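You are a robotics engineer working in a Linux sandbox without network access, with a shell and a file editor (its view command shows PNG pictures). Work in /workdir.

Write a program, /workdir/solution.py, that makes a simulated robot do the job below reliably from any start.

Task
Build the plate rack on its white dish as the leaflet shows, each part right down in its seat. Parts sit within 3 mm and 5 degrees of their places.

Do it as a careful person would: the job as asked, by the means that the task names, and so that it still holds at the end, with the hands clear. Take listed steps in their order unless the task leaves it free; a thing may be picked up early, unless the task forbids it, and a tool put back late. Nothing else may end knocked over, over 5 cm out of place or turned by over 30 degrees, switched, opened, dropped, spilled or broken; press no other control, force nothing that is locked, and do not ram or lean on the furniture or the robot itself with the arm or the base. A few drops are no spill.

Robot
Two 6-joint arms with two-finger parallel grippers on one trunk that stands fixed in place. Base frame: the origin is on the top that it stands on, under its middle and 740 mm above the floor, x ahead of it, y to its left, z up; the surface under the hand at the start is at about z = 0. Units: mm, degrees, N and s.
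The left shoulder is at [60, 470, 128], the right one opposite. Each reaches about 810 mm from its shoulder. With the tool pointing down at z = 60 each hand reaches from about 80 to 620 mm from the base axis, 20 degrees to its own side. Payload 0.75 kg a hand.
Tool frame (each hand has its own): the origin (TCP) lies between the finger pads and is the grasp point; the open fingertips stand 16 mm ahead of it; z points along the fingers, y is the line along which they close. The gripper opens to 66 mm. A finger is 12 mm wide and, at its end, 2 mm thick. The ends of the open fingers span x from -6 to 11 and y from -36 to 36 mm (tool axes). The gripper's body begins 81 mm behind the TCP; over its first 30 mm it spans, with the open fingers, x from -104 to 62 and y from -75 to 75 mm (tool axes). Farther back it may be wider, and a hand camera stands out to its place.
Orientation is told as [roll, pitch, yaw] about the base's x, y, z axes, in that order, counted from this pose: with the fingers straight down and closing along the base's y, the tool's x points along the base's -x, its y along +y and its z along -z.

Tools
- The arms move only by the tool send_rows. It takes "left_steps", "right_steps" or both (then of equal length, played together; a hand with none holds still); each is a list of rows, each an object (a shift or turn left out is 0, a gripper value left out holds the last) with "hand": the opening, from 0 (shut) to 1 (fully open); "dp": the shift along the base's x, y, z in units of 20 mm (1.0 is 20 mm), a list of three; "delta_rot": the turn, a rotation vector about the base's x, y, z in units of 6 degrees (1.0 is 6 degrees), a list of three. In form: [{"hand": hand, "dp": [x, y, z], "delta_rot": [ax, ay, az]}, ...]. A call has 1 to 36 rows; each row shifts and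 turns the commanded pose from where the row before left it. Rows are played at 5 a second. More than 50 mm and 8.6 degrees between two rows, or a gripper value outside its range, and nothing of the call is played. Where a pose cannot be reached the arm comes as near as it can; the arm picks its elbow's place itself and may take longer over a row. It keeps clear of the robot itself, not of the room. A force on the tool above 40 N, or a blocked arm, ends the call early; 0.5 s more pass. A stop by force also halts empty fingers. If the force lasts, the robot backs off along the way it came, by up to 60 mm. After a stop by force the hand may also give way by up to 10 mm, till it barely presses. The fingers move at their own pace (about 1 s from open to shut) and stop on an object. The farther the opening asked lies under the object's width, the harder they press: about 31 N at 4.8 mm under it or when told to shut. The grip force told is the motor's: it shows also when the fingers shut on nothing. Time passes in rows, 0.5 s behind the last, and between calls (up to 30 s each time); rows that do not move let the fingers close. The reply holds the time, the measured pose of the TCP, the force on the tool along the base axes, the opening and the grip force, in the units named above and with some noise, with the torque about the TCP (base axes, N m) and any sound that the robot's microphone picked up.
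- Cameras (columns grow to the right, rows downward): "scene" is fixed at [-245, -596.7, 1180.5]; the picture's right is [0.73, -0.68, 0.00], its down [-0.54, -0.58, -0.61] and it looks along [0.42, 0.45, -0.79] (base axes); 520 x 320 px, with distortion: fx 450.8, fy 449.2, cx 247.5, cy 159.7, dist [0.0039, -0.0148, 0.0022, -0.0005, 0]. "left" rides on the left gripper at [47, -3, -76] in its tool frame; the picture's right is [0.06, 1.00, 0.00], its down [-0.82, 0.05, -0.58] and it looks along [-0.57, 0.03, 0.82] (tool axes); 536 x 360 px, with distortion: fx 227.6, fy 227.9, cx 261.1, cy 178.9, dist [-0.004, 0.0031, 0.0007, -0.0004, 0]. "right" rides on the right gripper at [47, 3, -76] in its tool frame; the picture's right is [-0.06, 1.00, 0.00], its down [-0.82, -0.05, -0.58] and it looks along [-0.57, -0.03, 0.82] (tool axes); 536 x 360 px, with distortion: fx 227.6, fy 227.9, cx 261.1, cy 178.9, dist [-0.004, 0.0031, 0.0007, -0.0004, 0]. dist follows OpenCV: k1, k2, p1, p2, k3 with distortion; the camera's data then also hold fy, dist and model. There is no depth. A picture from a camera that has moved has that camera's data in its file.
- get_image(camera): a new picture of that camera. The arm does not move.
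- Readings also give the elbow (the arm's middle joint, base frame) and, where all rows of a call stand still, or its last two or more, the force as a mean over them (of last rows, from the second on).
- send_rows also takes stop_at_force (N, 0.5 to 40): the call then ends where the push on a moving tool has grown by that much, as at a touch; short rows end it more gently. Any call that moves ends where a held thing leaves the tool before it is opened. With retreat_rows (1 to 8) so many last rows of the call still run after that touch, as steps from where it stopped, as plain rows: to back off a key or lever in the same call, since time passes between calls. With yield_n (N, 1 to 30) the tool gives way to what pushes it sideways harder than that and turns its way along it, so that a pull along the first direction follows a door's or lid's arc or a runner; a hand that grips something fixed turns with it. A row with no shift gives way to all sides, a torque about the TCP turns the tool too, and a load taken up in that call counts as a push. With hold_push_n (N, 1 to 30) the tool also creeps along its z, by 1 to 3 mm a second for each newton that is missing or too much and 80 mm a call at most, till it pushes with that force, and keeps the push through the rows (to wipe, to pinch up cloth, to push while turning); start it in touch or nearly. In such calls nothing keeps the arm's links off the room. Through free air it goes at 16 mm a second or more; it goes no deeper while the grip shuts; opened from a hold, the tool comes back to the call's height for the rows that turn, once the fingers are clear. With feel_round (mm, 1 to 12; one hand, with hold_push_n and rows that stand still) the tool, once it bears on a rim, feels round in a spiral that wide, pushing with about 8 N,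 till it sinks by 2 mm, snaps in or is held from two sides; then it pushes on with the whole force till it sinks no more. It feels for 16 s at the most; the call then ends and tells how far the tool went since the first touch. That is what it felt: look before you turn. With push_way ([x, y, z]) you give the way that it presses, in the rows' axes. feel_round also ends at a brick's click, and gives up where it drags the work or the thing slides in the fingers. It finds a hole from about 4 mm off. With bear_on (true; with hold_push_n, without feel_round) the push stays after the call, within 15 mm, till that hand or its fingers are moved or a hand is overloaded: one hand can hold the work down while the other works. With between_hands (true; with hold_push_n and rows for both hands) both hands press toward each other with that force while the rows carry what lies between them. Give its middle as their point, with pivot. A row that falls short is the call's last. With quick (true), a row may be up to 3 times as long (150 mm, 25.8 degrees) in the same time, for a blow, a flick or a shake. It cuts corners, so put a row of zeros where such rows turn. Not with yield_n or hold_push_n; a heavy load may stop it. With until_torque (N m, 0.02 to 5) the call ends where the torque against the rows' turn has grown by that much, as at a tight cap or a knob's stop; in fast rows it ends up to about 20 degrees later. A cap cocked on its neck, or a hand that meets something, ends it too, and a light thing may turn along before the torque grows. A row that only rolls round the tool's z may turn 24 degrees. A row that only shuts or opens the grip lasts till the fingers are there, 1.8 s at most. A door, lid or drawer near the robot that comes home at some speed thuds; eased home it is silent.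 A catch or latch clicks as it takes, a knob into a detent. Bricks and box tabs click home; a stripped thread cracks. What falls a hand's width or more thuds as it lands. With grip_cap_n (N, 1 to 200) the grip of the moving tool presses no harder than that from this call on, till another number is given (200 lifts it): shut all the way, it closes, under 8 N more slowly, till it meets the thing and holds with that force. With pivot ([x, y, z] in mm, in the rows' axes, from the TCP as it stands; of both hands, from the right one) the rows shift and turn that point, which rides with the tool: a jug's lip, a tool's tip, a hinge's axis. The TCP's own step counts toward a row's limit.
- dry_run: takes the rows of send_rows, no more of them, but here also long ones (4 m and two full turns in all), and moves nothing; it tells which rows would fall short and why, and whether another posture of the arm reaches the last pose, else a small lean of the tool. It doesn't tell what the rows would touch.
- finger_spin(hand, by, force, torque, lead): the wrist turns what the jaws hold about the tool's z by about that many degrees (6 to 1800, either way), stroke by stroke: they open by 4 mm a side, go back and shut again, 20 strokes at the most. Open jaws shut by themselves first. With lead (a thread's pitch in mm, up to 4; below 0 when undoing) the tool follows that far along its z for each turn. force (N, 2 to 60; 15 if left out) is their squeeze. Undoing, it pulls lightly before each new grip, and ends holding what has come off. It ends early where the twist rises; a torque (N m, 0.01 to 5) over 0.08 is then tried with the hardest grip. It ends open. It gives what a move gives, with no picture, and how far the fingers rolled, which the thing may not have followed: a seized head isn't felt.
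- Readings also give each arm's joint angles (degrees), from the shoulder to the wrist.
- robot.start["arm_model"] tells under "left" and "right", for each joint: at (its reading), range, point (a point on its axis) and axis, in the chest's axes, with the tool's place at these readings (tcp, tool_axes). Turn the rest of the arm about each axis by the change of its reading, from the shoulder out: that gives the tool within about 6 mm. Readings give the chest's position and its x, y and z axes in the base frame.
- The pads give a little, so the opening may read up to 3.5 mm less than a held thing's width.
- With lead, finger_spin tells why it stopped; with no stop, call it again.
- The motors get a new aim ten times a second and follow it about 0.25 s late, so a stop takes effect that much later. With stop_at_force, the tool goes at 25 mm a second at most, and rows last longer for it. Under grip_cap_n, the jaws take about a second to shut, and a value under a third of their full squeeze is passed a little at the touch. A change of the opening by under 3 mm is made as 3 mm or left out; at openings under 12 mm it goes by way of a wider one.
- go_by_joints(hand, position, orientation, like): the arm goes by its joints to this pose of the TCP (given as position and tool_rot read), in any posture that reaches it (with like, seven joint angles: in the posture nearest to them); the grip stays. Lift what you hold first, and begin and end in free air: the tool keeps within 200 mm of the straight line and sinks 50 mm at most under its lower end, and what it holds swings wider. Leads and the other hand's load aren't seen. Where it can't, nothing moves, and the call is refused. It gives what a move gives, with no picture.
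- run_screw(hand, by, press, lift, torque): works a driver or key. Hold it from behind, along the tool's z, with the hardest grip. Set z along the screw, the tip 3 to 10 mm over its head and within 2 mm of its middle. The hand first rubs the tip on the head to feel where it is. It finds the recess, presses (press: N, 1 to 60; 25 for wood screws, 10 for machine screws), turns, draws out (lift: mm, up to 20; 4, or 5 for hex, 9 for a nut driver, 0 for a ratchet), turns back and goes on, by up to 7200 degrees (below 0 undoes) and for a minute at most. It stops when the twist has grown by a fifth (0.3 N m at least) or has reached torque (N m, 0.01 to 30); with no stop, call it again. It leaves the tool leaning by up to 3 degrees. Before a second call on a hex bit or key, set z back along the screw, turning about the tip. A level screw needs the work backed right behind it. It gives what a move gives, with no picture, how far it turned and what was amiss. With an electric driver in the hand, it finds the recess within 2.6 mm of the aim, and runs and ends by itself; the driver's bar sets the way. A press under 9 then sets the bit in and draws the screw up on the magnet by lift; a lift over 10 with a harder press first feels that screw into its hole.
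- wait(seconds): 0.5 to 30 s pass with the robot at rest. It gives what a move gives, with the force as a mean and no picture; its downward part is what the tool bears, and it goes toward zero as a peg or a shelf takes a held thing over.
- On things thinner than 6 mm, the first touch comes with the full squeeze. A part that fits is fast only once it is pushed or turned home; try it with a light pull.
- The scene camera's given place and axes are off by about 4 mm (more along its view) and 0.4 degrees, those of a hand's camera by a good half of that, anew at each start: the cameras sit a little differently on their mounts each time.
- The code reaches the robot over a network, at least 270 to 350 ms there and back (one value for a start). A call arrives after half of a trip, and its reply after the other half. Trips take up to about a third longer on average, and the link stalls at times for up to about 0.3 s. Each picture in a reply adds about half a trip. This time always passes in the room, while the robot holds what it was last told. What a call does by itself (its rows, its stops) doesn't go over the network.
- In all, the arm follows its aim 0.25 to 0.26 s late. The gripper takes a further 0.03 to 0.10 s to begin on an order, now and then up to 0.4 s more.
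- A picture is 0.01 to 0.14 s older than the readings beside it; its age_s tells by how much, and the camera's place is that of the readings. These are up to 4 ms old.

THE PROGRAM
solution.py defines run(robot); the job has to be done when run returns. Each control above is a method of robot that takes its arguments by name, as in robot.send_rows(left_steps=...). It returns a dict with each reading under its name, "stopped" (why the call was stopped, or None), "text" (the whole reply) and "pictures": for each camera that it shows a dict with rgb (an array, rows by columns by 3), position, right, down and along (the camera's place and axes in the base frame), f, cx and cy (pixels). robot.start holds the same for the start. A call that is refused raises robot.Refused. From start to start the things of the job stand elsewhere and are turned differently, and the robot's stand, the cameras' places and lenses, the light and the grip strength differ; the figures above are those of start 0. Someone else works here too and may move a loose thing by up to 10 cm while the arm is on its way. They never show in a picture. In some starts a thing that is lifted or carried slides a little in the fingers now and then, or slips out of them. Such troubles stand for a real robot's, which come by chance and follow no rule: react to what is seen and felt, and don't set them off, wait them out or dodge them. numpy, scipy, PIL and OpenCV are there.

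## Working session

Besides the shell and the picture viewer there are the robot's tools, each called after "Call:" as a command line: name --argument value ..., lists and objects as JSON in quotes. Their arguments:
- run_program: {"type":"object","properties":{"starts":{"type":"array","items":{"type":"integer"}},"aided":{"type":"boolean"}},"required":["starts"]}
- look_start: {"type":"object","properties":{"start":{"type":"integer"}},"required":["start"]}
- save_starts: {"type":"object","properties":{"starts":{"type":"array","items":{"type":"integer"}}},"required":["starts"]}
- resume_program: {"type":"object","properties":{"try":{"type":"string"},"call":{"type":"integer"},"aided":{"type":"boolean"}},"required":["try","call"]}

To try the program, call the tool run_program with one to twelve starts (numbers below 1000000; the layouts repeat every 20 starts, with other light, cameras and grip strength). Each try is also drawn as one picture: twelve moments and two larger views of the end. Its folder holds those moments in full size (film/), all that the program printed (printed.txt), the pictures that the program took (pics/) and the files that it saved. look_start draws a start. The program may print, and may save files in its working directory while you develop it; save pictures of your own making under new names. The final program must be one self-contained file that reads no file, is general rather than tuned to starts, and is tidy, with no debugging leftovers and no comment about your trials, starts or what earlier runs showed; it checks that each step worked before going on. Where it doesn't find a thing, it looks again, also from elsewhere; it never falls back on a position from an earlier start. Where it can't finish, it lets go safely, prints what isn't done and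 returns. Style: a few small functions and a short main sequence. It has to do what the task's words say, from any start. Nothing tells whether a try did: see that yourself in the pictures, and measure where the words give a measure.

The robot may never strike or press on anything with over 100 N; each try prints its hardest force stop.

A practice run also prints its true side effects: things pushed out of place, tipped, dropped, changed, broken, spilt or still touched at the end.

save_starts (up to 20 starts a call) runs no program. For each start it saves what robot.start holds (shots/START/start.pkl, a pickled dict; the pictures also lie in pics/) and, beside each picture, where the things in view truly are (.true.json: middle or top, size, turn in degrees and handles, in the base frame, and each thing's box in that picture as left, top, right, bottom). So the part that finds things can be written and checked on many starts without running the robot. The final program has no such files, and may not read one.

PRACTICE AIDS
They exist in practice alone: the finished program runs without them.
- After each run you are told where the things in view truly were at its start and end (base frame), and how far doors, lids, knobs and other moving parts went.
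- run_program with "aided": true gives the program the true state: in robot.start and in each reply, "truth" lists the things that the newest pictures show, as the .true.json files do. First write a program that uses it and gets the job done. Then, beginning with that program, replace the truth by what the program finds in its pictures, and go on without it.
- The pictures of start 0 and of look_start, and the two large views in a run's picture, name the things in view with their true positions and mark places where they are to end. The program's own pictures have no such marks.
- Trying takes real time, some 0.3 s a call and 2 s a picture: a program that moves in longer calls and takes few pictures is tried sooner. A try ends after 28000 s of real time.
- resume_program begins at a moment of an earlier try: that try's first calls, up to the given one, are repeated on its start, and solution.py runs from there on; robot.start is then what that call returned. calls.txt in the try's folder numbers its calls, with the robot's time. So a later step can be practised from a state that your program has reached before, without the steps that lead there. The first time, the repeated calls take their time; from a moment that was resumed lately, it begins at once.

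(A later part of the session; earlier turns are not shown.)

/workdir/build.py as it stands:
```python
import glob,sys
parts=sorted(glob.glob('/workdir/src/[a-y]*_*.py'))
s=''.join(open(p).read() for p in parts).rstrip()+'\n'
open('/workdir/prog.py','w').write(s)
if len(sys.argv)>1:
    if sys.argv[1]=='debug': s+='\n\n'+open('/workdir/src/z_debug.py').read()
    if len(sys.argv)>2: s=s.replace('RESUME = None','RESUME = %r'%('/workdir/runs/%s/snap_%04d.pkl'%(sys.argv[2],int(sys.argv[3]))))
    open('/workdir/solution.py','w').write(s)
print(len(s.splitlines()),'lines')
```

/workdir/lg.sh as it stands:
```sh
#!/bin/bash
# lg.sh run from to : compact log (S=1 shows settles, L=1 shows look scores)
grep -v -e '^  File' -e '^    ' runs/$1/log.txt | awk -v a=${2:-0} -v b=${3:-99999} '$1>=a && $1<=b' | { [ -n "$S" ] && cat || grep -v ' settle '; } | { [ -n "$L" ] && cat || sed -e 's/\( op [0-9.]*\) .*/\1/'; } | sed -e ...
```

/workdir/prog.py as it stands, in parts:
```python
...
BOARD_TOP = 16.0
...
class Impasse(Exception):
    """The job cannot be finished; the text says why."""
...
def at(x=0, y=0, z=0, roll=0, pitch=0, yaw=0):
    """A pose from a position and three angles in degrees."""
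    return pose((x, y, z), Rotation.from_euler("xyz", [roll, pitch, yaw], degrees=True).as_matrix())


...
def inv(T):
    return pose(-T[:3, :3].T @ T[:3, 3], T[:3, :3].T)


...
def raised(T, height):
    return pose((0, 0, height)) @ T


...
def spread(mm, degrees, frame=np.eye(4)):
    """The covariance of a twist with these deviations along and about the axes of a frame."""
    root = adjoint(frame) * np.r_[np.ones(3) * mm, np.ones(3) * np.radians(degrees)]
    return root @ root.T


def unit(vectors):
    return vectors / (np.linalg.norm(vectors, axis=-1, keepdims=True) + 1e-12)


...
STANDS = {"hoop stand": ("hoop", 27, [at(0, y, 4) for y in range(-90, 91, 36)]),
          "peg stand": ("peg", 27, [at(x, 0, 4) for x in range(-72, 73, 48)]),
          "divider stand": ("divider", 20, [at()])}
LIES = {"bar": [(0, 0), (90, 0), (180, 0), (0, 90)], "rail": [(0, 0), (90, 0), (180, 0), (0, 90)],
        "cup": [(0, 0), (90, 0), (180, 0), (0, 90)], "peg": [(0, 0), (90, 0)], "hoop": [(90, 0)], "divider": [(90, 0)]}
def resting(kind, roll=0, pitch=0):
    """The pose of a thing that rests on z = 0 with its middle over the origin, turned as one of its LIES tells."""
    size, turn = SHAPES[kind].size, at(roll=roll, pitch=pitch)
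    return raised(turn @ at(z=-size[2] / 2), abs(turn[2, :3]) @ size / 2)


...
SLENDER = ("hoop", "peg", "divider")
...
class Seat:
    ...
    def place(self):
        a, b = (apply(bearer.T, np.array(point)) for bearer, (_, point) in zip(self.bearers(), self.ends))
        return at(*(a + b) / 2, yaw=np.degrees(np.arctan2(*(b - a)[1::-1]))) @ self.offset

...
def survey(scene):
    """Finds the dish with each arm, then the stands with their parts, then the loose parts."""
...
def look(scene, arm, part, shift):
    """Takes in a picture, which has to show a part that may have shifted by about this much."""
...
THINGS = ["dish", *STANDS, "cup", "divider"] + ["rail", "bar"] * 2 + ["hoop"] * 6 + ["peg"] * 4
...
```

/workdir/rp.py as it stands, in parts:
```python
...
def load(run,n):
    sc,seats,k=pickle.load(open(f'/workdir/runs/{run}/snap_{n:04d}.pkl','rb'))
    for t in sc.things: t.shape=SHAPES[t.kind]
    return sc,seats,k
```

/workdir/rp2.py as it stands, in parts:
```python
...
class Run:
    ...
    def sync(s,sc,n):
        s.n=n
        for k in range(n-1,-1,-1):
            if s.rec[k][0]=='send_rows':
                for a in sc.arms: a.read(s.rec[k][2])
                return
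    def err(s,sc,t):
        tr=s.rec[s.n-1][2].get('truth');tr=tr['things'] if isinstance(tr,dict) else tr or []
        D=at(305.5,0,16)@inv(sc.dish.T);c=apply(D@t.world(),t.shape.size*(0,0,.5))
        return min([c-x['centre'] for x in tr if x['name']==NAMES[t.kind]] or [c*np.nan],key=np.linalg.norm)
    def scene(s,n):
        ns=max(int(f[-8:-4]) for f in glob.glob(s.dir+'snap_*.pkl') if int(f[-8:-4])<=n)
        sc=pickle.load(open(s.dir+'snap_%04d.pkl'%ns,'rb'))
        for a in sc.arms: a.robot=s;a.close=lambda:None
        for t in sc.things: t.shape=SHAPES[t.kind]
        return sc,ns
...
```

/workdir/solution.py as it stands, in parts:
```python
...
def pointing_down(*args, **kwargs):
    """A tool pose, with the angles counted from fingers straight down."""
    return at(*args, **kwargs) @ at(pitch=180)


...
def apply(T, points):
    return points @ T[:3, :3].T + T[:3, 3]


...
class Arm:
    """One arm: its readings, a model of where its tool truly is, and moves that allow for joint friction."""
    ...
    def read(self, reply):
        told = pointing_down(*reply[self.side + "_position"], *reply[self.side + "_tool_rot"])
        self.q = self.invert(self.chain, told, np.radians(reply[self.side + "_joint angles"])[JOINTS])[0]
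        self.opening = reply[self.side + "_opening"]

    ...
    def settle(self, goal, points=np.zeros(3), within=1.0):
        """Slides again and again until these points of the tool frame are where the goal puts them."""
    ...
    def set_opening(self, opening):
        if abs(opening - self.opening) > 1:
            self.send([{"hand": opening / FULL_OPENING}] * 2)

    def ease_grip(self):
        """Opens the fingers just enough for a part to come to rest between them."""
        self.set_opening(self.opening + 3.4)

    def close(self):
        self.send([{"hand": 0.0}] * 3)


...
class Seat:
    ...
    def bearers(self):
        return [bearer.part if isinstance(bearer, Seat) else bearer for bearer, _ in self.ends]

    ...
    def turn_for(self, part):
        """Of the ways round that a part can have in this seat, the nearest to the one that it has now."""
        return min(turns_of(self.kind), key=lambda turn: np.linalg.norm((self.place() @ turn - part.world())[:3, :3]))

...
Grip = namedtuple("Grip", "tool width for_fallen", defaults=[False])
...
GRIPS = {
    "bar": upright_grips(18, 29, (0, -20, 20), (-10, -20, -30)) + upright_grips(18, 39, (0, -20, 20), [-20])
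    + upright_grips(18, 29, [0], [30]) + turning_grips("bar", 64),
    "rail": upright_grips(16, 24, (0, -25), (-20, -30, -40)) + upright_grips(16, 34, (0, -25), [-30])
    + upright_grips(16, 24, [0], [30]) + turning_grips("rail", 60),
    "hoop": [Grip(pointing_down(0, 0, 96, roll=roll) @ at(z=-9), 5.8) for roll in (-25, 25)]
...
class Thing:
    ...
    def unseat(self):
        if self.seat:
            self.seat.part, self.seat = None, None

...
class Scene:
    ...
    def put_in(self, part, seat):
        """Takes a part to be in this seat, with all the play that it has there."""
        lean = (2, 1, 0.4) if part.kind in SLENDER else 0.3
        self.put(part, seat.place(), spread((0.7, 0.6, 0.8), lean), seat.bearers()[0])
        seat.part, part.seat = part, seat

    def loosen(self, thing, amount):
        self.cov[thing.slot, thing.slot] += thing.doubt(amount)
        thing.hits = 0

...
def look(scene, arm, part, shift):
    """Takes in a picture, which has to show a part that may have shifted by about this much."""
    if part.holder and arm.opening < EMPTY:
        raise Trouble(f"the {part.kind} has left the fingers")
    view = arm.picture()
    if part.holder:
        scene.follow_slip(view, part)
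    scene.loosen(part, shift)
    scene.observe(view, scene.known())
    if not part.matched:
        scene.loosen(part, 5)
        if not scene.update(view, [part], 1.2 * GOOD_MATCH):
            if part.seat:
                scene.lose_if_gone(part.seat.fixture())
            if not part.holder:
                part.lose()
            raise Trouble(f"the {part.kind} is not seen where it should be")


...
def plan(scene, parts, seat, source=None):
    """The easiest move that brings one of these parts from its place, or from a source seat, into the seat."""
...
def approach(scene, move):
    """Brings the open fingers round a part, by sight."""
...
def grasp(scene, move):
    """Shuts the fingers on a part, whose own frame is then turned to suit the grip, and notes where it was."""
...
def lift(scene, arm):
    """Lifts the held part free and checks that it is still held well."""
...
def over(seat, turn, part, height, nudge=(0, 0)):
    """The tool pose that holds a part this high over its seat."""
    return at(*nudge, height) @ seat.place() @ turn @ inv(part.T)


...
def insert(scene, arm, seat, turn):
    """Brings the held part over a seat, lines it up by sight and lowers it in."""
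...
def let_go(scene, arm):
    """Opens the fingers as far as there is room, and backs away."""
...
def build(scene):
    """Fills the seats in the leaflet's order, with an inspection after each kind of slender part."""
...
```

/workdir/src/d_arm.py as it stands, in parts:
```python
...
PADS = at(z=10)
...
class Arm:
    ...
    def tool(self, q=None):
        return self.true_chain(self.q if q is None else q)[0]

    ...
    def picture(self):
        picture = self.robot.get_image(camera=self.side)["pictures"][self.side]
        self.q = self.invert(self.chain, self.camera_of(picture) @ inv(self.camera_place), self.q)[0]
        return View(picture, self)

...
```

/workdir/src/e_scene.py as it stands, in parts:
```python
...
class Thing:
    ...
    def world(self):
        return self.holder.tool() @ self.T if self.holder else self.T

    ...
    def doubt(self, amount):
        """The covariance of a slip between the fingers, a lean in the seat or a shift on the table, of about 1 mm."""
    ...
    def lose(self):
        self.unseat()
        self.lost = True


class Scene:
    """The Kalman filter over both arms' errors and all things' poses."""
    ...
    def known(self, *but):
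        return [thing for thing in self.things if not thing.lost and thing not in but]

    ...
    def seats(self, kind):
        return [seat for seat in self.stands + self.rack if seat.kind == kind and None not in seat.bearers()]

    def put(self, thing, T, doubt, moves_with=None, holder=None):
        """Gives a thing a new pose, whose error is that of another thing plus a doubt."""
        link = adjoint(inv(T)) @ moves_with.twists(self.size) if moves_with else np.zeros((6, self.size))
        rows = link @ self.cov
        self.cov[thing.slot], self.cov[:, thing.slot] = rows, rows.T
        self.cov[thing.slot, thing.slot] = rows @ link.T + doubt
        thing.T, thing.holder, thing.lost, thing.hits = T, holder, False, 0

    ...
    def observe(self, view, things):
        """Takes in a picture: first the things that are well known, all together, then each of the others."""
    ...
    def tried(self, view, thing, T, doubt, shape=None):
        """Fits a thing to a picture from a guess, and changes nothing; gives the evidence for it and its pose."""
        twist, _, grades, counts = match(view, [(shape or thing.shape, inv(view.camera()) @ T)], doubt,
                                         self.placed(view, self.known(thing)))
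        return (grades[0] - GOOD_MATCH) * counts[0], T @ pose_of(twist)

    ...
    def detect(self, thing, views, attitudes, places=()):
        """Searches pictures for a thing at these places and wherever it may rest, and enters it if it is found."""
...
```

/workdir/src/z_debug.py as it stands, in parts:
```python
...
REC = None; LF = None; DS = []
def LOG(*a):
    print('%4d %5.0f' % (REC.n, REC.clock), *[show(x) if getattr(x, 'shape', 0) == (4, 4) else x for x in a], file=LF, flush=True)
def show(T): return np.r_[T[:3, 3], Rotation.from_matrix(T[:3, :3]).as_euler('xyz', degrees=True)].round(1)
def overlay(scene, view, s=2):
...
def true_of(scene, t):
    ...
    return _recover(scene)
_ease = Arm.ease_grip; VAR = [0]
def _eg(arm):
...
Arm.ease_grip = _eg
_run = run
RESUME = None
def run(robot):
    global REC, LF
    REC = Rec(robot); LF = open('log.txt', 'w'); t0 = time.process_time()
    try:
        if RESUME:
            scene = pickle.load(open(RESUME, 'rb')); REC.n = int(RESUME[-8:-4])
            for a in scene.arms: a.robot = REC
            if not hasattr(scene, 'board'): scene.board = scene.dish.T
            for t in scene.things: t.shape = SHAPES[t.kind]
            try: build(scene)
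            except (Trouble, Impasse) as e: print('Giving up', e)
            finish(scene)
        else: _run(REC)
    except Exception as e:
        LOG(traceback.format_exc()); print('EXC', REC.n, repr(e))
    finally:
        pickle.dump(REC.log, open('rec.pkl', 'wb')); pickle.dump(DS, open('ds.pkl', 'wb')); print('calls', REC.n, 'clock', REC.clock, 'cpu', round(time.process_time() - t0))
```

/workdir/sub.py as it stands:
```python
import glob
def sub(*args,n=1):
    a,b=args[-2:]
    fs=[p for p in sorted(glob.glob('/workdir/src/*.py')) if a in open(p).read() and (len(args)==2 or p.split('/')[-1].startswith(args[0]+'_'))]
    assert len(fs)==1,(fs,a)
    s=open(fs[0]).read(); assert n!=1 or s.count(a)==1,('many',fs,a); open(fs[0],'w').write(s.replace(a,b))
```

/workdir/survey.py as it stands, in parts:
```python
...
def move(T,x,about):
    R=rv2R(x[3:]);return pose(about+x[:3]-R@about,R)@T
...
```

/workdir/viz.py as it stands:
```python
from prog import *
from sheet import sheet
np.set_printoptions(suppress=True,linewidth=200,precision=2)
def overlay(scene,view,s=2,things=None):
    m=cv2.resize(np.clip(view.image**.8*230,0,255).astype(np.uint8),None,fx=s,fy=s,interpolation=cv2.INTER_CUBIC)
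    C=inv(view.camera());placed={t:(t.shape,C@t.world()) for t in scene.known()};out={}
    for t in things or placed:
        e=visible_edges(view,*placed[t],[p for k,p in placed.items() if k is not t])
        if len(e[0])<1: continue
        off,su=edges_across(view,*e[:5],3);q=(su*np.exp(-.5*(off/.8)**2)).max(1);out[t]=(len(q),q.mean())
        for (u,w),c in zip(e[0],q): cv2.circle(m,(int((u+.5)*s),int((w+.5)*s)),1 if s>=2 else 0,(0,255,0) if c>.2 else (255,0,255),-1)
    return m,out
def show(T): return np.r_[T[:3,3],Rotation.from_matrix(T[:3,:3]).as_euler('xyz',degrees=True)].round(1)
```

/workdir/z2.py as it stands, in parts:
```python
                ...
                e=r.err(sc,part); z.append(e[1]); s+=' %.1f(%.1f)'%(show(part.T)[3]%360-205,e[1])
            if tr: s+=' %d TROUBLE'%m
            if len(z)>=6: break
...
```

```bash
cd /workdir && export OMP_NUM_THREADS=1 && cat > sv.py <<'EOF'
"""replay of the survey of a recorded run"""
from rp2 import *
import json
def setup(run,things=None):
    r=Run(run); s=run.split('start')[1]
    r.start=pickle.load(open(f'shots/{s}/start.pkl','rb'))
    sc=Scene(r,things or THINGS); views=[]
    for n in sorted(r.pics)[:12]:
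        r.sync(sc,n); views.append(sc.arms[r.rec[n-1][1]['camera']=='right'].picture())
    return r,sc,views
if __name__=='__main__':
  for run in sys.argv[1:]:
    order=["dish","hoop stand","peg stand","cup"]+["rail","bar"]*2+["divider stand","divider"]+["hoop"]*6+["peg"]*4
    r,sc,views=setup(run,order if os.environ.get('O') else None)
    def vf(scene,spots):
        if len(spots)==12: return views
        raise Impasse('more')
    prog.views_from=vf; G=[]
    prog.LOG=lambda *a: G.append(a) if 'guess' in a[0] else None
    t0=time.time()
    try: survey(sc)
    except Impasse as e: print('FAIL',end=' ')
    out=''
    for t in sc.things:
        if t.kind in SLENDER or t.kind=='dish': continue
        same=[u for u in sc.things if u.kind==t.kind]
        if t is not same[0]: continue
        g=[(a[3],min(np.linalg.norm((a[4]-u.T)[:2,3]) for u in same)<25) for a in G if a[1]==t.kind]
        out+=' | %s %s/%s'%(t.kind,max([m for m,ok in g if ok],default=None),max([m for m,ok in g if not ok],default=None))
    print(run[4:],round(time.time()-t0),out,flush=True)
EOF
R="018_start22 018_start31 018_start39 018_start28 018_start37"; (python sv.py $R > /tmp/a.txt 2>&1 &  O=1 python sv.py $R > /tmp/b.txt 2>&1; wait); cat /tmp/a.txt; echo; cat /tmp/b.txt
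```

```text
FAIL start22 48  | hoop stand 422/270 | peg stand 207/46 | divider stand None/38 | cup None/None | rail None/None | bar None/None
start31 94  | hoop stand 536/348 | peg stand 248/71 | divider stand 42/-1 | cup 329/4 | rail 511/180 | bar 281/127
start39 89  | hoop stand 499/234 | peg stand 270/63 | divider stand 54/32 | cup 141/-52 | rail 539/332 | bar 337/123
start28 107  | hoop stand 309/99 | peg stand 222/73 | divider stand 56/2 | cup 210/-12 | rail 443/285 | bar 272/100
start37 97  | hoop stand 451/306 | peg stand 255/65 | divider stand 55/10 | cup 306/-21 | rail 524/191 | bar 307/112

start22 105  | hoop stand 422/270 | peg stand 207/46 | cup 194/-7 | rail 433/249 | bar 295/76 | divider stand 48/-12
start31 94  | hoop stand 535/346 | peg stand 248/51 | cup 329/-2 | rail 514/311 | bar 281/121 | divider stand 56/-3
start39 104  | hoop stand 500/308 | peg stand 268/78 | cup 137/-91 | rail 539/332 | bar 337/133 | divider stand 54/-21
start28 102  | hoop stand 310/113 | peg stand 222/66 | cup 208/11 | rail 442/278 | bar 268/101 | divider stand 56/-6
start37 94  | hoop stand 440/307 | peg stand 256/70 | cup 307/27 | rail 525/273 | bar 307/111 | divider stand 65/-8
```

```bash
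cd /workdir && export OMP_NUM_THREADS=1 && cat > e3.py <<'EOF'
from sub import sub
sub('''THINGS = ["dish", *STANDS, "cup", "divider"] + ["rail", "bar"] * 2 + ["hoop"] * 6 + ["peg"] * 4''',
'''THINGS = (["dish", "hoop stand", "peg stand", "cup"] + ["rail", "bar"] * 2 + ["divider stand", "divider"]
          + ["hoop"] * 6 + ["peg"] * 4)''')
sub('''        best = (12 if thing.kind in SLENDER else 40, None, None)''','''        best = (LEAST_EVIDENCE.get(thing.kind, 40), None, None)''')
sub('''GOOD_MATCH = 0.2
''','''GOOD_MATCH = 0.2
LEAST_EVIDENCE = {"hoop": 15, "peg": 12, "divider": 12, "divider stand": 25}
''')
EOF
python e3.py; python build.py; ./lg.sh 018_start27 255 330 | grep -v travel | cut -c1-200 | tail -42
```

```text
1578 lines
272 591 look l [293.4 -9.2 181.6 -154.3 1.9 -178.8] op 4.5  hoop held [2.9 42.9 92 -154.2 -2.3 -179.6] dish: [-1.9 -4.1 64.1 0.1 -0 0.3] true [302 7 131] yaw -89.0 tilt 15 err [1.5 -11.1 -1.6]
274 595 look l [294.7 -11.8 171.9 -153.3 1.9 -178.8] op 4.5  hoop held [3 42.8 92 -154.2 -2.4 -179.6] dish: [-0.7 -8.8 54.3 -0.9 0 0.2] true [303 6 122] yaw -89.0 tilt 17 err [1.8 -14 -2.3]
274 595 entered [3.5 17.1] 20.5
275 595 look l [294.6 -11.7 171.7 -153.2 1.9 -178.8] op 4.5  hoop held [2.9 43.3 91.7 -153.9 -2.4 -179.7] dish: [-0.7 -8.5 54.3 -0.7 0 0.2] true [303 6 122] yaw -89.0 tilt 17 err [1.8 -13.9 -2.3]
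275 595 after lower [3.1 17.1]
277 599 look l [295 -10 183.5 -153.9 1.7 -178.8] op 4.5  hoop held [2.7 43.8 91.1 -153.5 -2.2 -179.6] dish: [-0.4 -5.2 66.3 0.4 0.1 0.3] true [303 8 134] yaw -89.0 tilt 18 err [2.2 -13.5 -2.3]
277 599 TROUBLE in insert the hoop does not go into its seat
277 599 SETBACK the hoop does not go into its seat
277 599 > free_hand
278 602 > insert
280 608 look l [282 365.7 169 -153.2 1.2 -178.4] op 4.5  hoop held [2.9 44.4 90.8 -153.1 -2.8 -179.7] dish: [-17.1 369.7 51.8 0.1 1.1 0.5] true [289 381 116] yaw -89.0 tilt 17 err [0.3 -11.4 1.1]
283 613 look l [282.2 366.4 161.3 -152.8 1.9 -179.5] op 4.5  hoop held [3 44.6 90.6 -153 -2.8 -179.7] dish: [-16 369.7 44.2 -0.1 0.4 -0.5] true [290 381 109] yaw -90.0 tilt 17 err [-0.2 -11.1 0.6]
285 616 look l [281.5 366.5 153.5 -152.9 2 -179.3] op 4.5  hoop held [3 44.7 90.6 -153 -2.8 -179.8] dish: [-16.5 370.1 36.4 0 0.3 -0.3] true [289 381 101] yaw -90.0 tilt 17 err [0.2 -10.9 0.8]
288 622 look l [283.8 361.4 144.3 -151.4 2.8 -178.8] op 4.5  hoop held [3.1 44.6 90.5 -153 -3 -179.8] dish: [-12.8 362.3 27.4 -1.5 -0.3 0 ] true [292 380 94] yaw -90.0 tilt 23 err [0.5 -16.4 -1.3]
288 622 entered [8.2 22.9] 26.30643503461902
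289 622 look l [283.9 361.5 144.2 -151.4 2.8 -178.8] op 4.5  hoop held [3.1 44.8 90.4 -152.9 -3.2 -179.9] dish: [-12.7 362.4 27.3 -1.4 -0.1 0 ] true [292 380 94] yaw -90.0 tilt 23 err [0.6 -16.4 -1.4]
289 622 after lower [8.1 22.7]
291 626 look l [284.4 361 158.2 -151.5 3.1 -178.8] op 4.5  hoop held [3.1 44.9 90.5 -152.9 -3.2 -179.9] dish: [-11.8 362 41.1 -1.3 -0.4 0 ] true [292 381 109] yaw -90.0 tilt 22 err [1.4 -17.8 -2.5]
293 629 look l [281.8 367.2 161.5 -152.6 2.4 -179 ] op 4.5  hoop held [3.4 45.3 90 -152.6 -3.5 -179.9] dish: [-16.2 370.4 44.6 0.1 0.5 -0.2] true [289 384 111] yaw -90.0 tilt 19 err [0.8 -13.6 -1 ]
296 634 look l [282.4 367.4 153.3 -152.2 2.5 -178.9] op 4.5  hoop held [3.8 45.4 89.6 -152.4 -3.7 -179.9] dish: [-16 370.1 36.7 -0.3 0.7 -0.2] true [290 384 103] yaw -90.0 tilt 18 err [0.1 -13.7 -1 ]
298 638 look l [284.6 361.6 143.5 -150.9 3.2 -178.7] op 4.5  hoop held [3.3 45.5 89.9 -152.4 -3.3 -179.9] dish: [-12.4 362.2 26.7 -1.5 -0.4 0.2] true [291 381 94] yaw -90.0 tilt 22 err [1.8 -17.5 -2 ]
298 638 entered [8.5 22.3] 26.30643503461902
299 638 look l [285 361.3 143.4 -150.9 3.2 -178.7] op 4.5  hoop held [3.1 45.5 89.8 -152.4 -3.1 -180 ] dish: [-12.2 362 26.7 -1.5 -0.5 0.3] true [292 381 94] yaw -90.0 tilt 22 err [0.9 -17.6 -1.9]
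299 638 after lower [8.8 22.5]
301 642 look l [285.1 361.9 158.9 -151 3.1 -179.3] op 4.5  hoop held [3.2 45.4 89.4 -152.4 -3.3 180 ] dish: [-12.6 363 42.6 -1.4 -0.3 -0.3] true [291 381 110] yaw -90.0 tilt 22 err [1.7 -16.8 -2.1]
303 645 look l [283.4 368.8 161.7 -152 3.1 -179.2] op 4.5  hoop held [3.3 45.6 88.9 -152.3 -3.3 179.9] dish: [-14.9 371.9 45.6 -0.2 -0.2 -0.1] true [290 385 111] yaw -90.0 tilt 18 err [0.4 -12.9 -0 ]
307 652 look l [284.5 368.3 154.1 -152 2.4 -179.4] op 4.5  hoop held [3.6 45.8 89.3 -152.2 -3.5 180 ] dish: [-16.1 371.4 37.6 -0.2 0.7 -0.4] true [290 384 103] yaw -90.0 tilt 17 err [0 -12.4 -0.1]
310 658 look l [285.6 359.4 142.8 -150.5 3.3 -179 ] op 4.5  hoop held [3.4 45.7 89.2 -152.2 -3.3 179.9] dish: [-13.4 360.3 26.5 -1.7 -0.4 0.1] true [290 380 94] yaw -90.0 tilt 23 err [1.8 -18.3 -2.2]
310 658 entered [10.1 22.1] 26.30643503461902
313 666 !! stopped in row 4 (left hand): the held thing left the tool []
313 667 TROUBLE in insert the left arm was stopped: stopped in row 4 (left hand): the held thing left the tool
313 667 > let_go
314 669 ease A 3.8
317 675 > find
319 681 look l [297.9 435.4 233.8 -179.8 -15.4 89.9] op 65.9
321 688 look l [301.6 341.7 241.3 179.9 -18.1 179.8] op 65.9
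323 694 look l [482.8 413.4 219.5 -179.8 -9.8 90.2] op 65.9
325 700 look l [483.6 335.6 219.8 -179.9 -20.1 179.7] op 65.9
325 700 guess hoop 0 -6 [283.7 328.9 17.3 -1.9 6.3 -4 ]
325 700 guess hoop 0 -2 [301.9 109 53.4 0.3 4.5 -0.4]
327 712 look l [314.4 112 219.5 179.2 -19.8 -179.4] op 65.9
329 720 look l [468.4 177.2 174.6 -179.5 -0.3 89.8] op 65.9
```

```bash
cd /workdir && export OMP_NUM_THREADS=1 && cat > z3.py <<'EOF'
"""merit of a held hoop against its roll, in the replay"""
from rp2 import *
r=Run('018_start'+sys.argv[1]); _fs=Scene.follow_slip; txt=['']
def fs(sc,view,part):
    pads,now=part.holder.tool()@PADS,part.world(); o=[]
    play = spread((0.7, 0.3, 0.7), (0.6, 1, 0.6), inv(part.T) @ PADS)
    for roll in range(-12,25,2):
        T=pads@at(roll=-roll)@inv(pads)@now
        m,T2=sc.tried(view,part,T,play); o.append(m)
    txt[0]=' '.join('%3d'%round(m) for m in o)
    _fs(sc,view,part)
Scene.follow_slip=fs
print(' '*27,' '.join('%3d'%x for x in range(-12,25,2)))
for k,(m,sc,part,phase,tr) in enumerate(r.play(int(sys.argv[2]))):
    if part.holder: print('%d %5.1f err y %5.1f deg |'%(m,show(part.T)[3]%360-205,-np.degrees((r.err(sc,part)[1]+1.1)/43)),txt[0],tr or '')
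    if k>int(sys.argv[3]): break
EOF
python z3.py 27 162 22
```

```text
                            -12 -10  -8  -6  -4  -2   0   2   4   6   8  10  12  14  16  18  20  22  24
172   0.8 err y  -4.6 deg |   3   4   5   6   7  11  12  12  11   7   4   7   7   6   6   7   7   9   6 
174   0.6 err y   0.5 deg |   3   4   6   4   4  11  10   9   8   5   3   2   5   5   6   6   3   3   2 
177   0.7 err y   0.0 deg |   1   6   6   6   7  10  12  12  10   4   3   1  -1   3   4   5   2   4   4 
181   0.6 err y  -0.1 deg |   2   3   4   5   7  12  12  11   6   4   2   1  -2   4   5   4   3   3   2 
183   0.9 err y   4.6 deg |   5   5   6   7   8   9  11  13  13  12   8   9   7   5   5   3   4   3   0 
184   3.3 err y   2.1 deg |   5   6   7   7   8   9  10  12  13  11   7   9   7   7   5   4   3   2   1 
186   4.0 err y   0.5 deg |   5   3   4   5   8   9  12  12   5   4   4   2   2   1   1   1  -1  -2  -4 
192   4.0 err y   1.0 deg |   3   2   2   5   7   9  11  12   8   4   2   0   8   7  -1   5   3   3   3 
194   4.0 err y   0.6 deg |   3   3   4   5   7   8  10   8   7   4   2   0  -1  -3  -2  -2   2   2   2 
196   4.3 err y   4.2 deg |   4   4   4   6   7   8  12  14  14  11   8   6   3   1   2  -3   0  -2  -5 
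197   4.5 err y   4.0 deg |   4   4   4   5   7   8  11  13  12  10   7   5   3   0   0  -2  -2  -2  -4 
199   4.8 err y   3.0 deg |   4   3   4   6   7   7  11  13  13   9   6   3   0   0  -2  -2  -2   3   3 
201   4.9 err y   2.9 deg |   1   1   3   4   5   5   7  10   9   6   2   2  -1   0  -1  -5  -4  -5   1 
203   5.2 err y   2.6 deg |   1   0   2   4   3   5   8   9   9   4   2   3   0   1   0  -2  -4   1   0 
205   4.7 err y   8.5 deg |   4   5   7   7   7   8   9  11  13  14  13  10   6   7   5   5   4   2   6 
206   4.1 err y   9.3 deg |   6   6   6   7   6   7   7  10  12  14  14  12   7   7   4   5   4   1   3 
208   3.7 err y   9.8 deg |   6   4   4   6   5   6   6   9  11  12  13  12   8   7   4   4   4   0  -1 
211   3.6 err y   9.0 deg |   2   2   3   3   3   2   4   5   6   7  11   9   8   3   4   3  -1  -3  -3 
214   3.4 err y   9.8 deg |   3   3   2   2   3   2   3   4   7   9  11   8   7   3   4   4   0  -2  -1 
216   3.5 err y  15.7 deg |   5   5   5   4   5   5   6   6   5   8  10  12  14  14  11  11   7   6   7 
217   4.4 err y  14.7 deg |   4   5   6   5   6   5   6   6   5   8  10  12  13  13  10  11   7   6   5 
```

```bash
cd /workdir && export OMP_NUM_THREADS=1 && cat > z4.py <<'EOF'
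"""roll tracking of held hoops, in the replay"""
from rp2 import *
A,B,D=map(float,sys.argv[1:4]); ev=[]
def fs(self,view,part):
    pads, now = part.holder.tool() @ PADS, part.world()
    slips = [at(roll=roll) for roll in range(-12, 13, 4)] + [at(pitch=-12), at(pitch=12)]
    fits = [self.tried(view, part, pads @ slip @ inv(pads) @ now, part.doubt(D)) for slip in slips]
    merit, T = max([(0, now)] + [fit for fit in fits if (fit[1] @ inv(now) @ pads - pads)[2, 3] < 2], key=first)
    play = spread((0.7, 0.3, 0.7), (0.6, 1, 0.6), inv(part.T) @ PADS)
    base=max(self.tried(view, part, now, play)[0], 0)
    if merit > A * base + B:
        ev.append('S%.0f/%.0f'%(merit,base)); self.put(part, inv(part.holder.tool()) @ T, part.doubt(1.5), holder=part.holder)
Scene.follow_slip=fs
E=[]
for run in sys.argv[4:]:
    r=Run('018_start'+run)
    for n,k in r.moves:
        if r.log[k].split()[4]!='hoop': continue
        s=''; z=[]; ev.clear()
        for m,sc,part,phase,tr in r.play(n):
            if phase in('lift','insert'):
                e=r.err(sc,part); z.append(e[1]+1.1); s+=' %s%.1f(%.1f)'%(''.join(ev)+':'*bool(ev),show(part.T)[3]%360-205,z[-1]); ev.clear()
            if tr: s+=' %d TROUBLE'%m
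            if len(z)>=22: break
        if len(z)>=4:
            E.append(z[1:4]); 
            if np.abs(z[1:]).max()>1.8 or 'S' in s: print(run,n,s,flush=True)
E=np.array(E); print(len(E),'mean',E.mean(0).round(2),'sd',E.std(0).round(2))
EOF
(python z4.py 1.1 1.5 2 24 27 28 31 32 33 > /tmp/a.txt &  python z4.py 1.1 1.5 2 34 36 37 38 39 > /tmp/b.txt; wait); cat /tmp/a.txt; echo; cat /tmp/b.txt
```

```text
24 260  -1.8(0.4) -0.5(-0.7) 1.0(-1.4) 1.5(-0.8) 1.5(-3.0) 3.0(-2.0) 3.1(-1.1) 3.1(-0.7) 3.1(-1.6) S7/5:6.7(-1.8) 6.6(-1.8) 5.1(-2.0) 5.0(-1.2) 4.9(-1.3) S9/5:8.5(-1.8) 8.4(-1.7) 7.5(-1.8) 7.4(-2.0) 7.4(-1.7) S8/6:12.4(-1.9) 12.6(-1.8) 11.9(-2.0)
27 162  0.8(3.4) 0.6(-0.4) 0.7(-0.0) 0.6(0.0) 0.9(-3.4) S14/10:4.7(-0.3) 4.0(-0.2) 4.1(-0.7) 4.0(-0.5) 4.3(-3.1) 4.4(-3.0) 4.8(-2.2) 4.9(-2.1) 5.1(-1.9) S14/9:11.8(-0.6) 12.0(-0.5) 12.0(-0.6) 11.9(0.0) 12.0(-0.3) 12.7(-4.3) 12.1(-4.8) S13/8:18.6(0.7)
33 135  0.8(2.7) 1.0(-0.8) 1.0(-1.0) 1.0(-1.1) -3.2(-3.5) S8/4:3.7(1.5)
28 mean [-0.11 -0.07 -0.08] sd [0.42 0.5  0.49]

34 184  0.3(3.3) 0.5(0.5) 0.4(0.7) 0.4(0.3) 0.6(1.9) 1.0(2.2)
34 323  1.2(3.8) S8/5:-1.8(-0.2) -1.8(0.4) -1.7(-0.1) -1.7(0.1) -1.6(0.5)
36 321  S8/6:0.0(2.2) -0.1(0.7) -0.2(1.1) -0.2(0.7) -0.1(0.2) 0.1(0.2)
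38 302  1.7(2.4) 2.2(2.4) 2.3(2.4) 2.3(1.6) 2.6(2.4) 2.9(1.6)
39 139  0.8(3.2) 1.3(1.2) 1.4(1.9) 1.4(1.4) 1.4(2.3) 1.2(-0.2)
39 302  0.6(2.1) 1.8(2.6) 1.8(2.2) 1.7(2.1) 1.8(1.5) 2.2(0.1) 2.1(2.6) 2.1(2.4) 2.2(2.4) 2.3(2.5) 2.6(1.2)
31 mean [0.72 0.66 0.58] sd [0.66 0.64 0.61]
```

```bash
cd /workdir && export OMP_NUM_THREADS=1 && cat > e4.py <<'EOF'
from sub import sub
sub('''        """Tries out ways for a held part to have slid down and turned, and enters one that fits clearly better."""
        pads, now = part.holder.tool() @ PADS, part.world()
        down = unit(pads[2, :3] * (-1, 0, -1))
        guesses = [pads @ at(*depth * down, pitch=turn) @ inv(pads) @ now
                   for depth, turn in product([0] if part.kind == "hoop" else (0, 9, 18), (-12, 0, 12))]
        fits = [self.tried(view, part, T, part.doubt(3)) for T in guesses]
''','''        """Tries out ways for a held part to have slid, turned or rolled, and enters one that fits clearly better."""
        pads, now = part.holder.tool() @ PADS, part.world()
        down = unit(pads[2, :3] * (-1, 0, -1))
        gain, slips = 1.35, [at(*depth * down, pitch=turn) for depth, turn in product((0, 9, 18), (-12, 0, 12))]
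        if part.kind == "hoop":
            gain, slips = 1.1, slips[:3] + [at(roll=turn) for turn in (-12, -8, -4, 4, 8, 12)]
        fits = [self.tried(view, part, pads @ slip @ inv(pads) @ now, part.doubt(2.5)) for slip in slips]
''')
sub('''        if merit > 1.35 * max(self.tried(view, part, now, play)[0], 0) + 3:''','''        if merit > gain * (max(self.tried(view, part, now, play)[0], 0) + 1.8):''')
EOF
python e4.py; python build.py; ./lg.sh 018_start28 258 335 | grep -v travel | cut -c1-200 | head -60
```

```text
1579 lines
260 644 look l [309.2 41.8 193.7 -154.7 -1 179.8] op 65.5  hoop [307.3 20.2 53 0 0.3 -0.3] dish: [0.3 23.7 37 -0 0.3 -0.4] true [307 25 103] yaw -90.0 tilt 0 err [-1 -1.3 -0.7]
260 644 check hoop 0.8 -0.4 1 lean 0.3
260 644 > next_move
260 644 === move hoop 7 left grip 0
260 644 > approach
262 649 look l [291.5 239 161.3 -155.6 0 -179.8] op 65.5  hoop [291.4 220.9 19.8 -0.8 -0.1 -179.9] dish: [-15.3 224.5 3.5 -0.7 -0 -180 ] true [291 224 69] yaw -90.0 tilt 0 err [-0.8 -0.1 -0.1]
262 649 TROUBLE in approach the hoop is not seen where it should be
262 649 SETBACK the hoop is not seen where it should be
262 649 > find
264 654 look l [288.5 339.3 241 -179.9 -17.9 179.9] op 65.5
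266 658 look l [285.6 90.3 218.6 -180 -19.9 179.9] op 65.5
268 666 look l [488.6 161 174.5 -179.3 -0.3 90 ] op 65.5
270 672 look l [311 405.2 230.2 -179.9 -14.5 89.9] op 65.5
270 672 guess hoop 0 10 [293.9 221.5 19.3 -0.5 0.5 -178 ]
270 672 guess hoop 0 11 [292.1 219.4 21.6 0.5 1 -179 ]
270 672 guess hoop 0 10 [294.1 221.3 19.1 -0.2 0.8 -177.9]
270 672 guess hoop 0 11 [292 219.2 21.8 0.7 1 -179.1]
270 672 guess hoop 0 -2 [314.4 110.6 53.4 -0 0.4 0.2]
270 672 guess hoop 0 -4 [303.9 117.7 52.3 4.2 -2.5 0 ]
272 685 look l [449.2 331 220.5 179.9 -20.1 179.8] op 65.5
274 692 look l [483.1 378.2 220 -179.8 -9.9 90.2] op 65.5
277 703 look r [293.8 -122.7 226.3 180 -19 -179.8] op 65.5
279 710 look r [487.9 -175.9 176.7 179.8 -0.3 -89.9] op 65.5
279 710 guess hoop 0.06 13 [567.7 -217.7 25.4 88.3 18.2 -179.3]
279 710 guess hoop 0 2 [289.9 220.3 19.6 -1.3 -0.4 179.7]
279 710 guess hoop 0 -4 [296.1 330.3 19.9 0.9 -3.9 -179.2]
279 710 guess hoop 0 2 [292.4 221.2 18.8 -3.6 5.1 179.7]
279 710 guess hoop 0 -5 [301.6 110.4 53.4 -0 3.2 0.3]
279 710 guess hoop 0 -2 [315.5 113.1 53 -0.7 2.8 1.8]
279 710 > next_move
279 710 === move hoop 7 left grip 0
279 710 > approach
282 725 look l [290.4 386.7 159.1 -154.7 -0.3 180 ] op 65.5  hoop [291 365.3 21 0.4 -0.1 179.8] dish: [-14.9 368.8 4.6 0.4 -0.1 179.7] true [291 368 69] yaw -90.0 tilt 0 err [-0.4 1.2 0.9]
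285 730 look l [291.7 377.6 141.7 -154.5 -0.2 -179.9] op 21.8  hoop [290.9 365.4 20.9 0.2 -0.2 179.9] dish: [-15 368.8 4.5 0.3 -0.2 179.7] true [291 368 69] yaw -90.0 tilt 0 err [-0.4 1.1 0.8]
287 733 look l [290.9 369.5 124.5 -154.5 -0.6 180 ] op 21.8  hoop [290.8 365.4 21 0.2 -0.2 179.9] dish: [-15 368.9 4.6 0.3 -0.2 179.7] true [291 368 69] yaw -90.0 tilt 0 err [-0.4 1.1 0.9]
287 733 > grasp
288 736 > lift
290 739 look l [290.7 368.7 172.2 -154.6 -0.1 179.9] op 4.6  hoop held [-0.4 42.6 94.6 -153.7 0.4 -180 ] dish: [-14.8 369.9 52.1 0.9 -0.3 -0.2] true [291 368 117] yaw -90.0 tilt 1 err [-0.5 1.2 0.4]
290 739 > insert
292 745 look l [308.8 54.1 197.6 -153.9 -0.2 -179.9] op 4.6  hoop held [-1 42.6 94.7 -153.6 0.7 -179.9] dish: [2.8 54.1 77.7 0.2 -0.5 0.2] true [306 83 154] yaw -96.0 tilt 38 err [1.8 -29.1 -10.9]
294 749 look l [307.6 55.1 187.7 -153.8 -0.3 -179.9] op 4.6  hoop held [-1 42.6 94.7 -153.6 0.7 -179.9] dish: [1.4 54.8 67.8 0.2 -0.4 0.1] true [305 84 144] yaw -96.0 tilt 38 err [1.5 -29.4 -10.9]
294 749 TROUBLE in insert the hoop is not seen where it should be
294 749 SETBACK the hoop is not seen where it should be
294 749 > free_hand
295 752 > insert
297 758 look l [292.9 372.8 174.6 -152.9 -1 179.7] op 4.6  hoop held [1.6 46.5 90.5 -150.9 -2.3 180 ] dish: [-16.5 376.4 56.5 1.9 3.1 -1.6] true [290 398 130] yaw -96.0 tilt 40 err [1.5 -23.3 -8.2]
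299 761 look l [290.1 368.6 161 -150.3 1.9 -178.9] op 4.6  hoop held [2.2 46.3 90.1 -151 -2.4 -180 ] dish: [-15.1 367.8 43.4 -0.7 0.1 -0.3] true [290 399 120] yaw -88.0 tilt 48 err [0.5 -30.6 -11.2]
302 766 look l [290.3 368.4 150.9 -150.8 2.1 -178.9] op 4.6  hoop held [2.4 46.4 90.5 -150.9 -2.3 179.9] dish: [-14.9 368.4 32.8 -0.1 -0.1 -0.1] true [290 403 116] yaw -87.0 tilt 56 err [0.5 -34.5 -17
304 771 look l [290.8 368.5 135.9 -150.7 1.7 -178.8] op 4.6  hoop held [2.7 46.6 91 -150.8 -2.3 179.8] dish: [-15.4 368.2 17.3 -0.2 0.3 0.1] true [291 403 70] yaw -90.0 tilt 2 err [-0.6 -34.7 12.7]
304 771 entered [1.1 13.3] 25.783125795693582
306 775 look l [290.9 369.4 122.2 -150.5 1.9 -179.2] op 4.6  hoop held [-1.7 46.7 90.6 -150.7 -0.1 179.8] dish: [-10.6 369.1 4 -0.2 -1.8 0.8] true [292 405 69] yaw -90.0 tilt 0 err [1.4 -35.7 0.4]
306 775 after lower [4.6 1.4]
306 775 > let_go
307 778 ease A 7.2
310 784 > find
312 788 look l [301.1 339 239.6 -180 -18.1 -179.9] op 66.0
314 794 look l [277.3 424.8 231 179.9 -15.2 90.1] op 66.0
316 798 look l [473.6 386.6 219.7 -179.8 -9.8 89.5] op 66.0
318 805 look l [478.7 310.5 219.7 -179.8 -20.1 -180 ] op 66.0
318 805 guess hoop 0 -3 [291 255.8 19.4 -3.6 0.6 -178.9]
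```

```bash
cd /workdir && export OMP_NUM_THREADS=1 && cat > fr.py <<'EOF'
"""fr.py RUN SNAP KIND x y  pics1,pics2.. : lose the part nearest (x,y) and search the recorded pictures"""
from rp2 import *
r=Run(sys.argv[1]); sc,ns=r.scene(int(sys.argv[2])); kind=sys.argv[3]; xy=np.array(sys.argv[4:6],float)
part=min([t for t in sc.things if t.kind==kind],key=lambda t:np.linalg.norm(t.T[:2,3]-xy)); print(ns,show(part.T))
def pic(n):
    r.sync(sc,n); return sc.arms[r.rec[n-1][1]['camera']=='right'].picture()
prog.LOG=lambda *a: print(*[show(x) if getattr(x,'shape',0)==(4,4) else x for x in a])
for grp in sys.argv[6:]:
    if grp[0]=='L':
        n=int(grp[1:]); r.sync(sc,n); arm=sc.arms[r.rec[n-1][1]['camera']=='right']
        try: prog.look(sc,arm,part,0.7); print('look ok',show(part.T),overlay(sc,pic(n))[1][part])
        except Trouble as e: print(e)
        continue
    part.lose(); views=[]
    for n in map(int,grp.split(',')): views.append(pic(n)); sc.observe(views[-1],sc.known())
    places=[part.T]+[s.place() for s in sc.seats(kind) if not s.part]
    lies=[raised(resting(kind,*lie),z) for lie in LIES.get(kind,[]) for z in (BOARD_TOP,0)]
    t0=time.time(); print(grp, sc.detect(part,views,lies[:1],places) or sc.detect(part,views,lies[1:]), show(part.T), round(time.time()-t0))
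EOF
python fr.py 018_start28 260 hoop 291 221 L262 264,266,268,270 272,274,277,279
```

```text
260 [ 291.2  221.    19.8   -0.8   -0.1 -179.9]
look ok [ 291.6  220.4   19.8   -0.5   -0.2 -179.8] (94, np.float64(0.20178709440012463))
  guess hoop 0 22 [ 294.8  219.    19.5   -0.     2.5 -178.4]
  guess hoop 0 22 [ 294.2  220.9   19.3   -0.3    0.7 -178.3]
  guess hoop 0 22 [ 292.   217.9   17.7   -1.4    0.1 -179.9]
  guess hoop 0 23 [ 294.9  218.8   19.7    0.1    2.7 -178.5]
  guess hoop 0 22 [ 294.4  220.6   19.3   -0.1    0.9 -178.3]
  guess hoop 0 20 [ 292.1  217.8   17.9   -1.2    0.2 -179.8]
  guess hoop 0 -10 [314.4 109.7  53.5  -0.    0.6   0.2]
264,266,268,270 True [ 294.6  218.    20.6    0.9    1.8 -178.5] 3
  guess hoop 0.07 -14 [ 612.5  -39.3   15.7   94.7    0.6 -166.2]
  guess hoop 0 2 [291.1 216.4  19.7  -1.1  -0.8 179.6]
  guess hoop 0 -1 [ 290.8  293.7   20.    -2.    -0.9 -179.6]
  guess hoop 0 3 [282.4 250.2  13.1  -5.8  -0.8 178. ]
  guess hoop 0 3 [289.6 220.2  19.3  -1.8  -1.6 178.6]
  guess hoop 0 -7 [310.9  49.5  53.8   1.2   4.6  -0.1]
  guess hoop 0 -7 [301.3  80.3  53.    0.1   4.1   0.3]
  guess hoop 0 -4 [301.8 110.2  53.3  -0.    3.4   0.3]
  guess hoop 0 -7 [322.  113.7  52.1  -1.4   2.1   1.7]
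  guess hoop 0.05 -2 [ 563.9 -217.3   13.9   92.7   -8.2  176.4]
272,274,277,279 False [ 294.6  218.    20.6    0.9    1.8 -178.5] 5
```

```bash
cd /workdir && export OMP_NUM_THREADS=1 && cat > e5.py <<'EOF'
from sub import sub
sub('''    if not part.matched:
        scene.loosen(part, 5)
''','''    if not any(thing.matched for thing in [part] + (part.seat.bearers() if part.seat else [])):
        scene.loosen(part, 5)
''')
sub('''    """Takes in a picture, which has to show a part that may have shifted by about this much."""''',
'''    """Takes in a picture, which has to show a part that may have shifted by about this much, or else its seat."""''')
s=open('src/z_debug.py').read()
a=s.index('_ease = Arm.ease_grip'); b=s.index('_run = run')
s=s[:a]+s[b:]
s=s.replace("            try: build(scene)\n","            for a in scene.arms: a.push = 0\n            try: globals().get('experiment', build)(scene)\n")
open('src/z_debug.py','w').write(s)
EOF
python e5.py; ls runs/018_start31/snap_*; cat > exp1.py <<'EOF'

def experiment(scene):
    rng = np.random.default_rng(1)
    def state(tag, arm, part, seat, pic=True):
        if pic and not part.holder:
            scene.put_in(part, seat); look(scene, arm, part, 0)
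        S = inv(seat.place()); top = apply(S @ part.world(), np.array([0, 0, 96.])); foot = apply(S @ part.world(), np.zeros(3))
        pad = apply(S @ arm.tool(), np.array([0, 0, 10.])); f = REC.log[max(k for k, e in enumerate(REC.log) if e[0] == 'send_rows')][2][arm.side + '_ft_force']
        LOG('STATE', tag, 'top', top[1:].round(1), 'foot', foot[1].round(1), 'pad', pad[1:].round(1), 'op', arm.opening, 'F', f, true_of(scene, part).split('err')[0] if pic else '')
    for trial in range(24):
        seat = scene.rack[4 + trial % 3]; part = seat.part; variant = ['plain', 'twice', 'twice15'][(trial + trial // 3) % 3]
        roll = 15 if variant == 'twice15' else 25
        GRIPS['hoop'] = [Grip(pointing_down(0, 0, 96, roll=-roll) @ at(z=-10), 5.8)]
        part.unseat(); move = plan(scene, [part], seat); arm = move.arm
        LOG('=== move hoop 4', variant, arm.side, 'grip 0')
        approach(scene, move); grasp(scene, move); lift(scene, arm); insert(scene, arm, seat, move.set_turn)
        state('in', arm, part, seat)
        seated = over(seat, seat.turn_for(part), part, 0)
        arm.settle(raised(seated, arm.tool()[2, 3] - seated[2, 3]), within=1.0)
        state('settled', arm, part, seat, False)
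        scene.put(part, part.world(), spread(1, 1), part); arm.held, arm.load = None, 0.0
        arm.ease_grip(); state('cage', arm, part, seat)
        if variant != 'plain':
            arm.close(); arm.ease_grip(); state('cage2', arm, part, seat)
        arm.set_opening(21.8); state('open', arm, part, seat)
        let_go(scene, arm); state('away', arm, part, seat)
EOF
python build.py debug 018_start31 239 && cat exp1.py >> solution.py
```

```text
runs/018_start31/snap_0026.pkl
runs/018_start31/snap_0055.pkl
runs/018_start31/snap_0082.pkl
runs/018_start31/snap_0112.pkl
runs/018_start31/snap_0152.pkl
runs/018_start31/snap_0184.pkl
runs/018_start31/snap_0212.pkl
runs/018_start31/snap_0239.pkl
runs/018_start31/snap_0265.pkl
runs/018_start31/snap_0280.pkl
runs/018_start31/snap_0296.pkl
runs/018_start31/snap_0311.pkl
runs/018_start31/snap_0340.pkl
runs/018_start31/snap_0373.pkl
runs/018_start31/snap_0399.pkl
runs/018_start31/snap_0429.pkl
runs/018_start31/snap_0455.pkl
runs/018_start31/snap_0485.pkl
runs/018_start31/snap_0514.pkl
runs/018_start31/snap_0549.pkl
runs/018_start31/snap_0573.pkl
1686 lines
```

Call:
resume_program --try "018_start31" --call 239 --aided true

```text
start 31: the program ran to its end; ended at 2073 s after 816 calls; force stops 0; side effects: none; picture: runs/020_start31/film.png
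truly, at the start (base frame, mm): cross bar middle [423.0, 362.0, 36.0], turned -96.0 degrees; cross bar middle [478.0, 296.0, 36.0], turned 88.0 degrees; long rail middle [446.0, -1.0, 34.0], turned -90.0 degrees; long rail middle [492.0, -1.0, 34.0], turned -90.0 degrees; plate hoop middle [291.0, 404.0, 69.0], turned -90.0 degrees; plate hoop middle [291.0, 368.0, 69.0], turned -90.0 degrees; plate hoop middle [291.0, 332.0, 69.0], turned -90.0 degrees; plate hoop middle [291.0, 296.0, 69.0], turned -90.0 degrees; plate hoop middle [291.0, 260.0, 69.0], turned -90.0 degrees; plate hoop middle [291.0, 224.0, 69.0], turned -90.0 degrees; glass peg middle [451.0, -239.0, 75.0], turned -90.0 degrees; glass peg middle [451.0, -287.0, 75.0], turned -90.0 degrees; glass peg middle [451.0, -335.0, 75.0], turned -90.0 degrees; glass peg middle [451.0, -383.0, 75.0], turned -90.0 degrees; cutlery cup middle [290.0, -278.0, 59.0], turned -105.0 degrees; cup divider middle [299.0, -366.0, 66.0], turned -90.0 degrees
truly, at the end (base frame, mm): cross bar middle [305.0, 139.0, 42.0], turned 0.0 degrees; cross bar middle [306.0, -61.0, 42.0], turned -180.0 degrees; long rail middle [260.0, 39.0, 56.0], turned -90.0 degrees; long rail middle [350.0, 40.0, 56.0], turned -90.0 degrees; plate hoop middle [291.0, 404.0, 69.0], turned -90.0 degrees; plate hoop middle [305.0, -6.0, 103.0], turned -89.0 degrees; plate hoop middle [305.0, -36.0, 103.0], turned -89.0 degrees; plate hoop middle [305.0, 25.0, 103.0], turned -89.0 degrees; plate hoop middle [291.0, 260.0, 69.0], turned -90.0 degrees; plate hoop middle [291.0, 224.0, 69.0], turned -90.0 degrees; glass peg middle [451.0, -239.0, 75.0], turned -90.0 degrees; glass peg middle [451.0, -287.0, 75.0], turned -90.0 degrees;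 glass peg middle [451.0, -335.0, 75.0], turned -90.0 degrees; glass peg middle [451.0, -383.0, 75.0], turned -90.0 degrees; cutlery cup middle [290.0, -278.0, 59.0], turned -105.0 degrees; cup divider middle [301.0, -366.0, 66.0], turned -90.0 degrees
Not in its seat: hoop, hoop, hoop, peg, peg, peg, peg, cup, divider.
calls 1055 clock 2073.1 cpu 200
```

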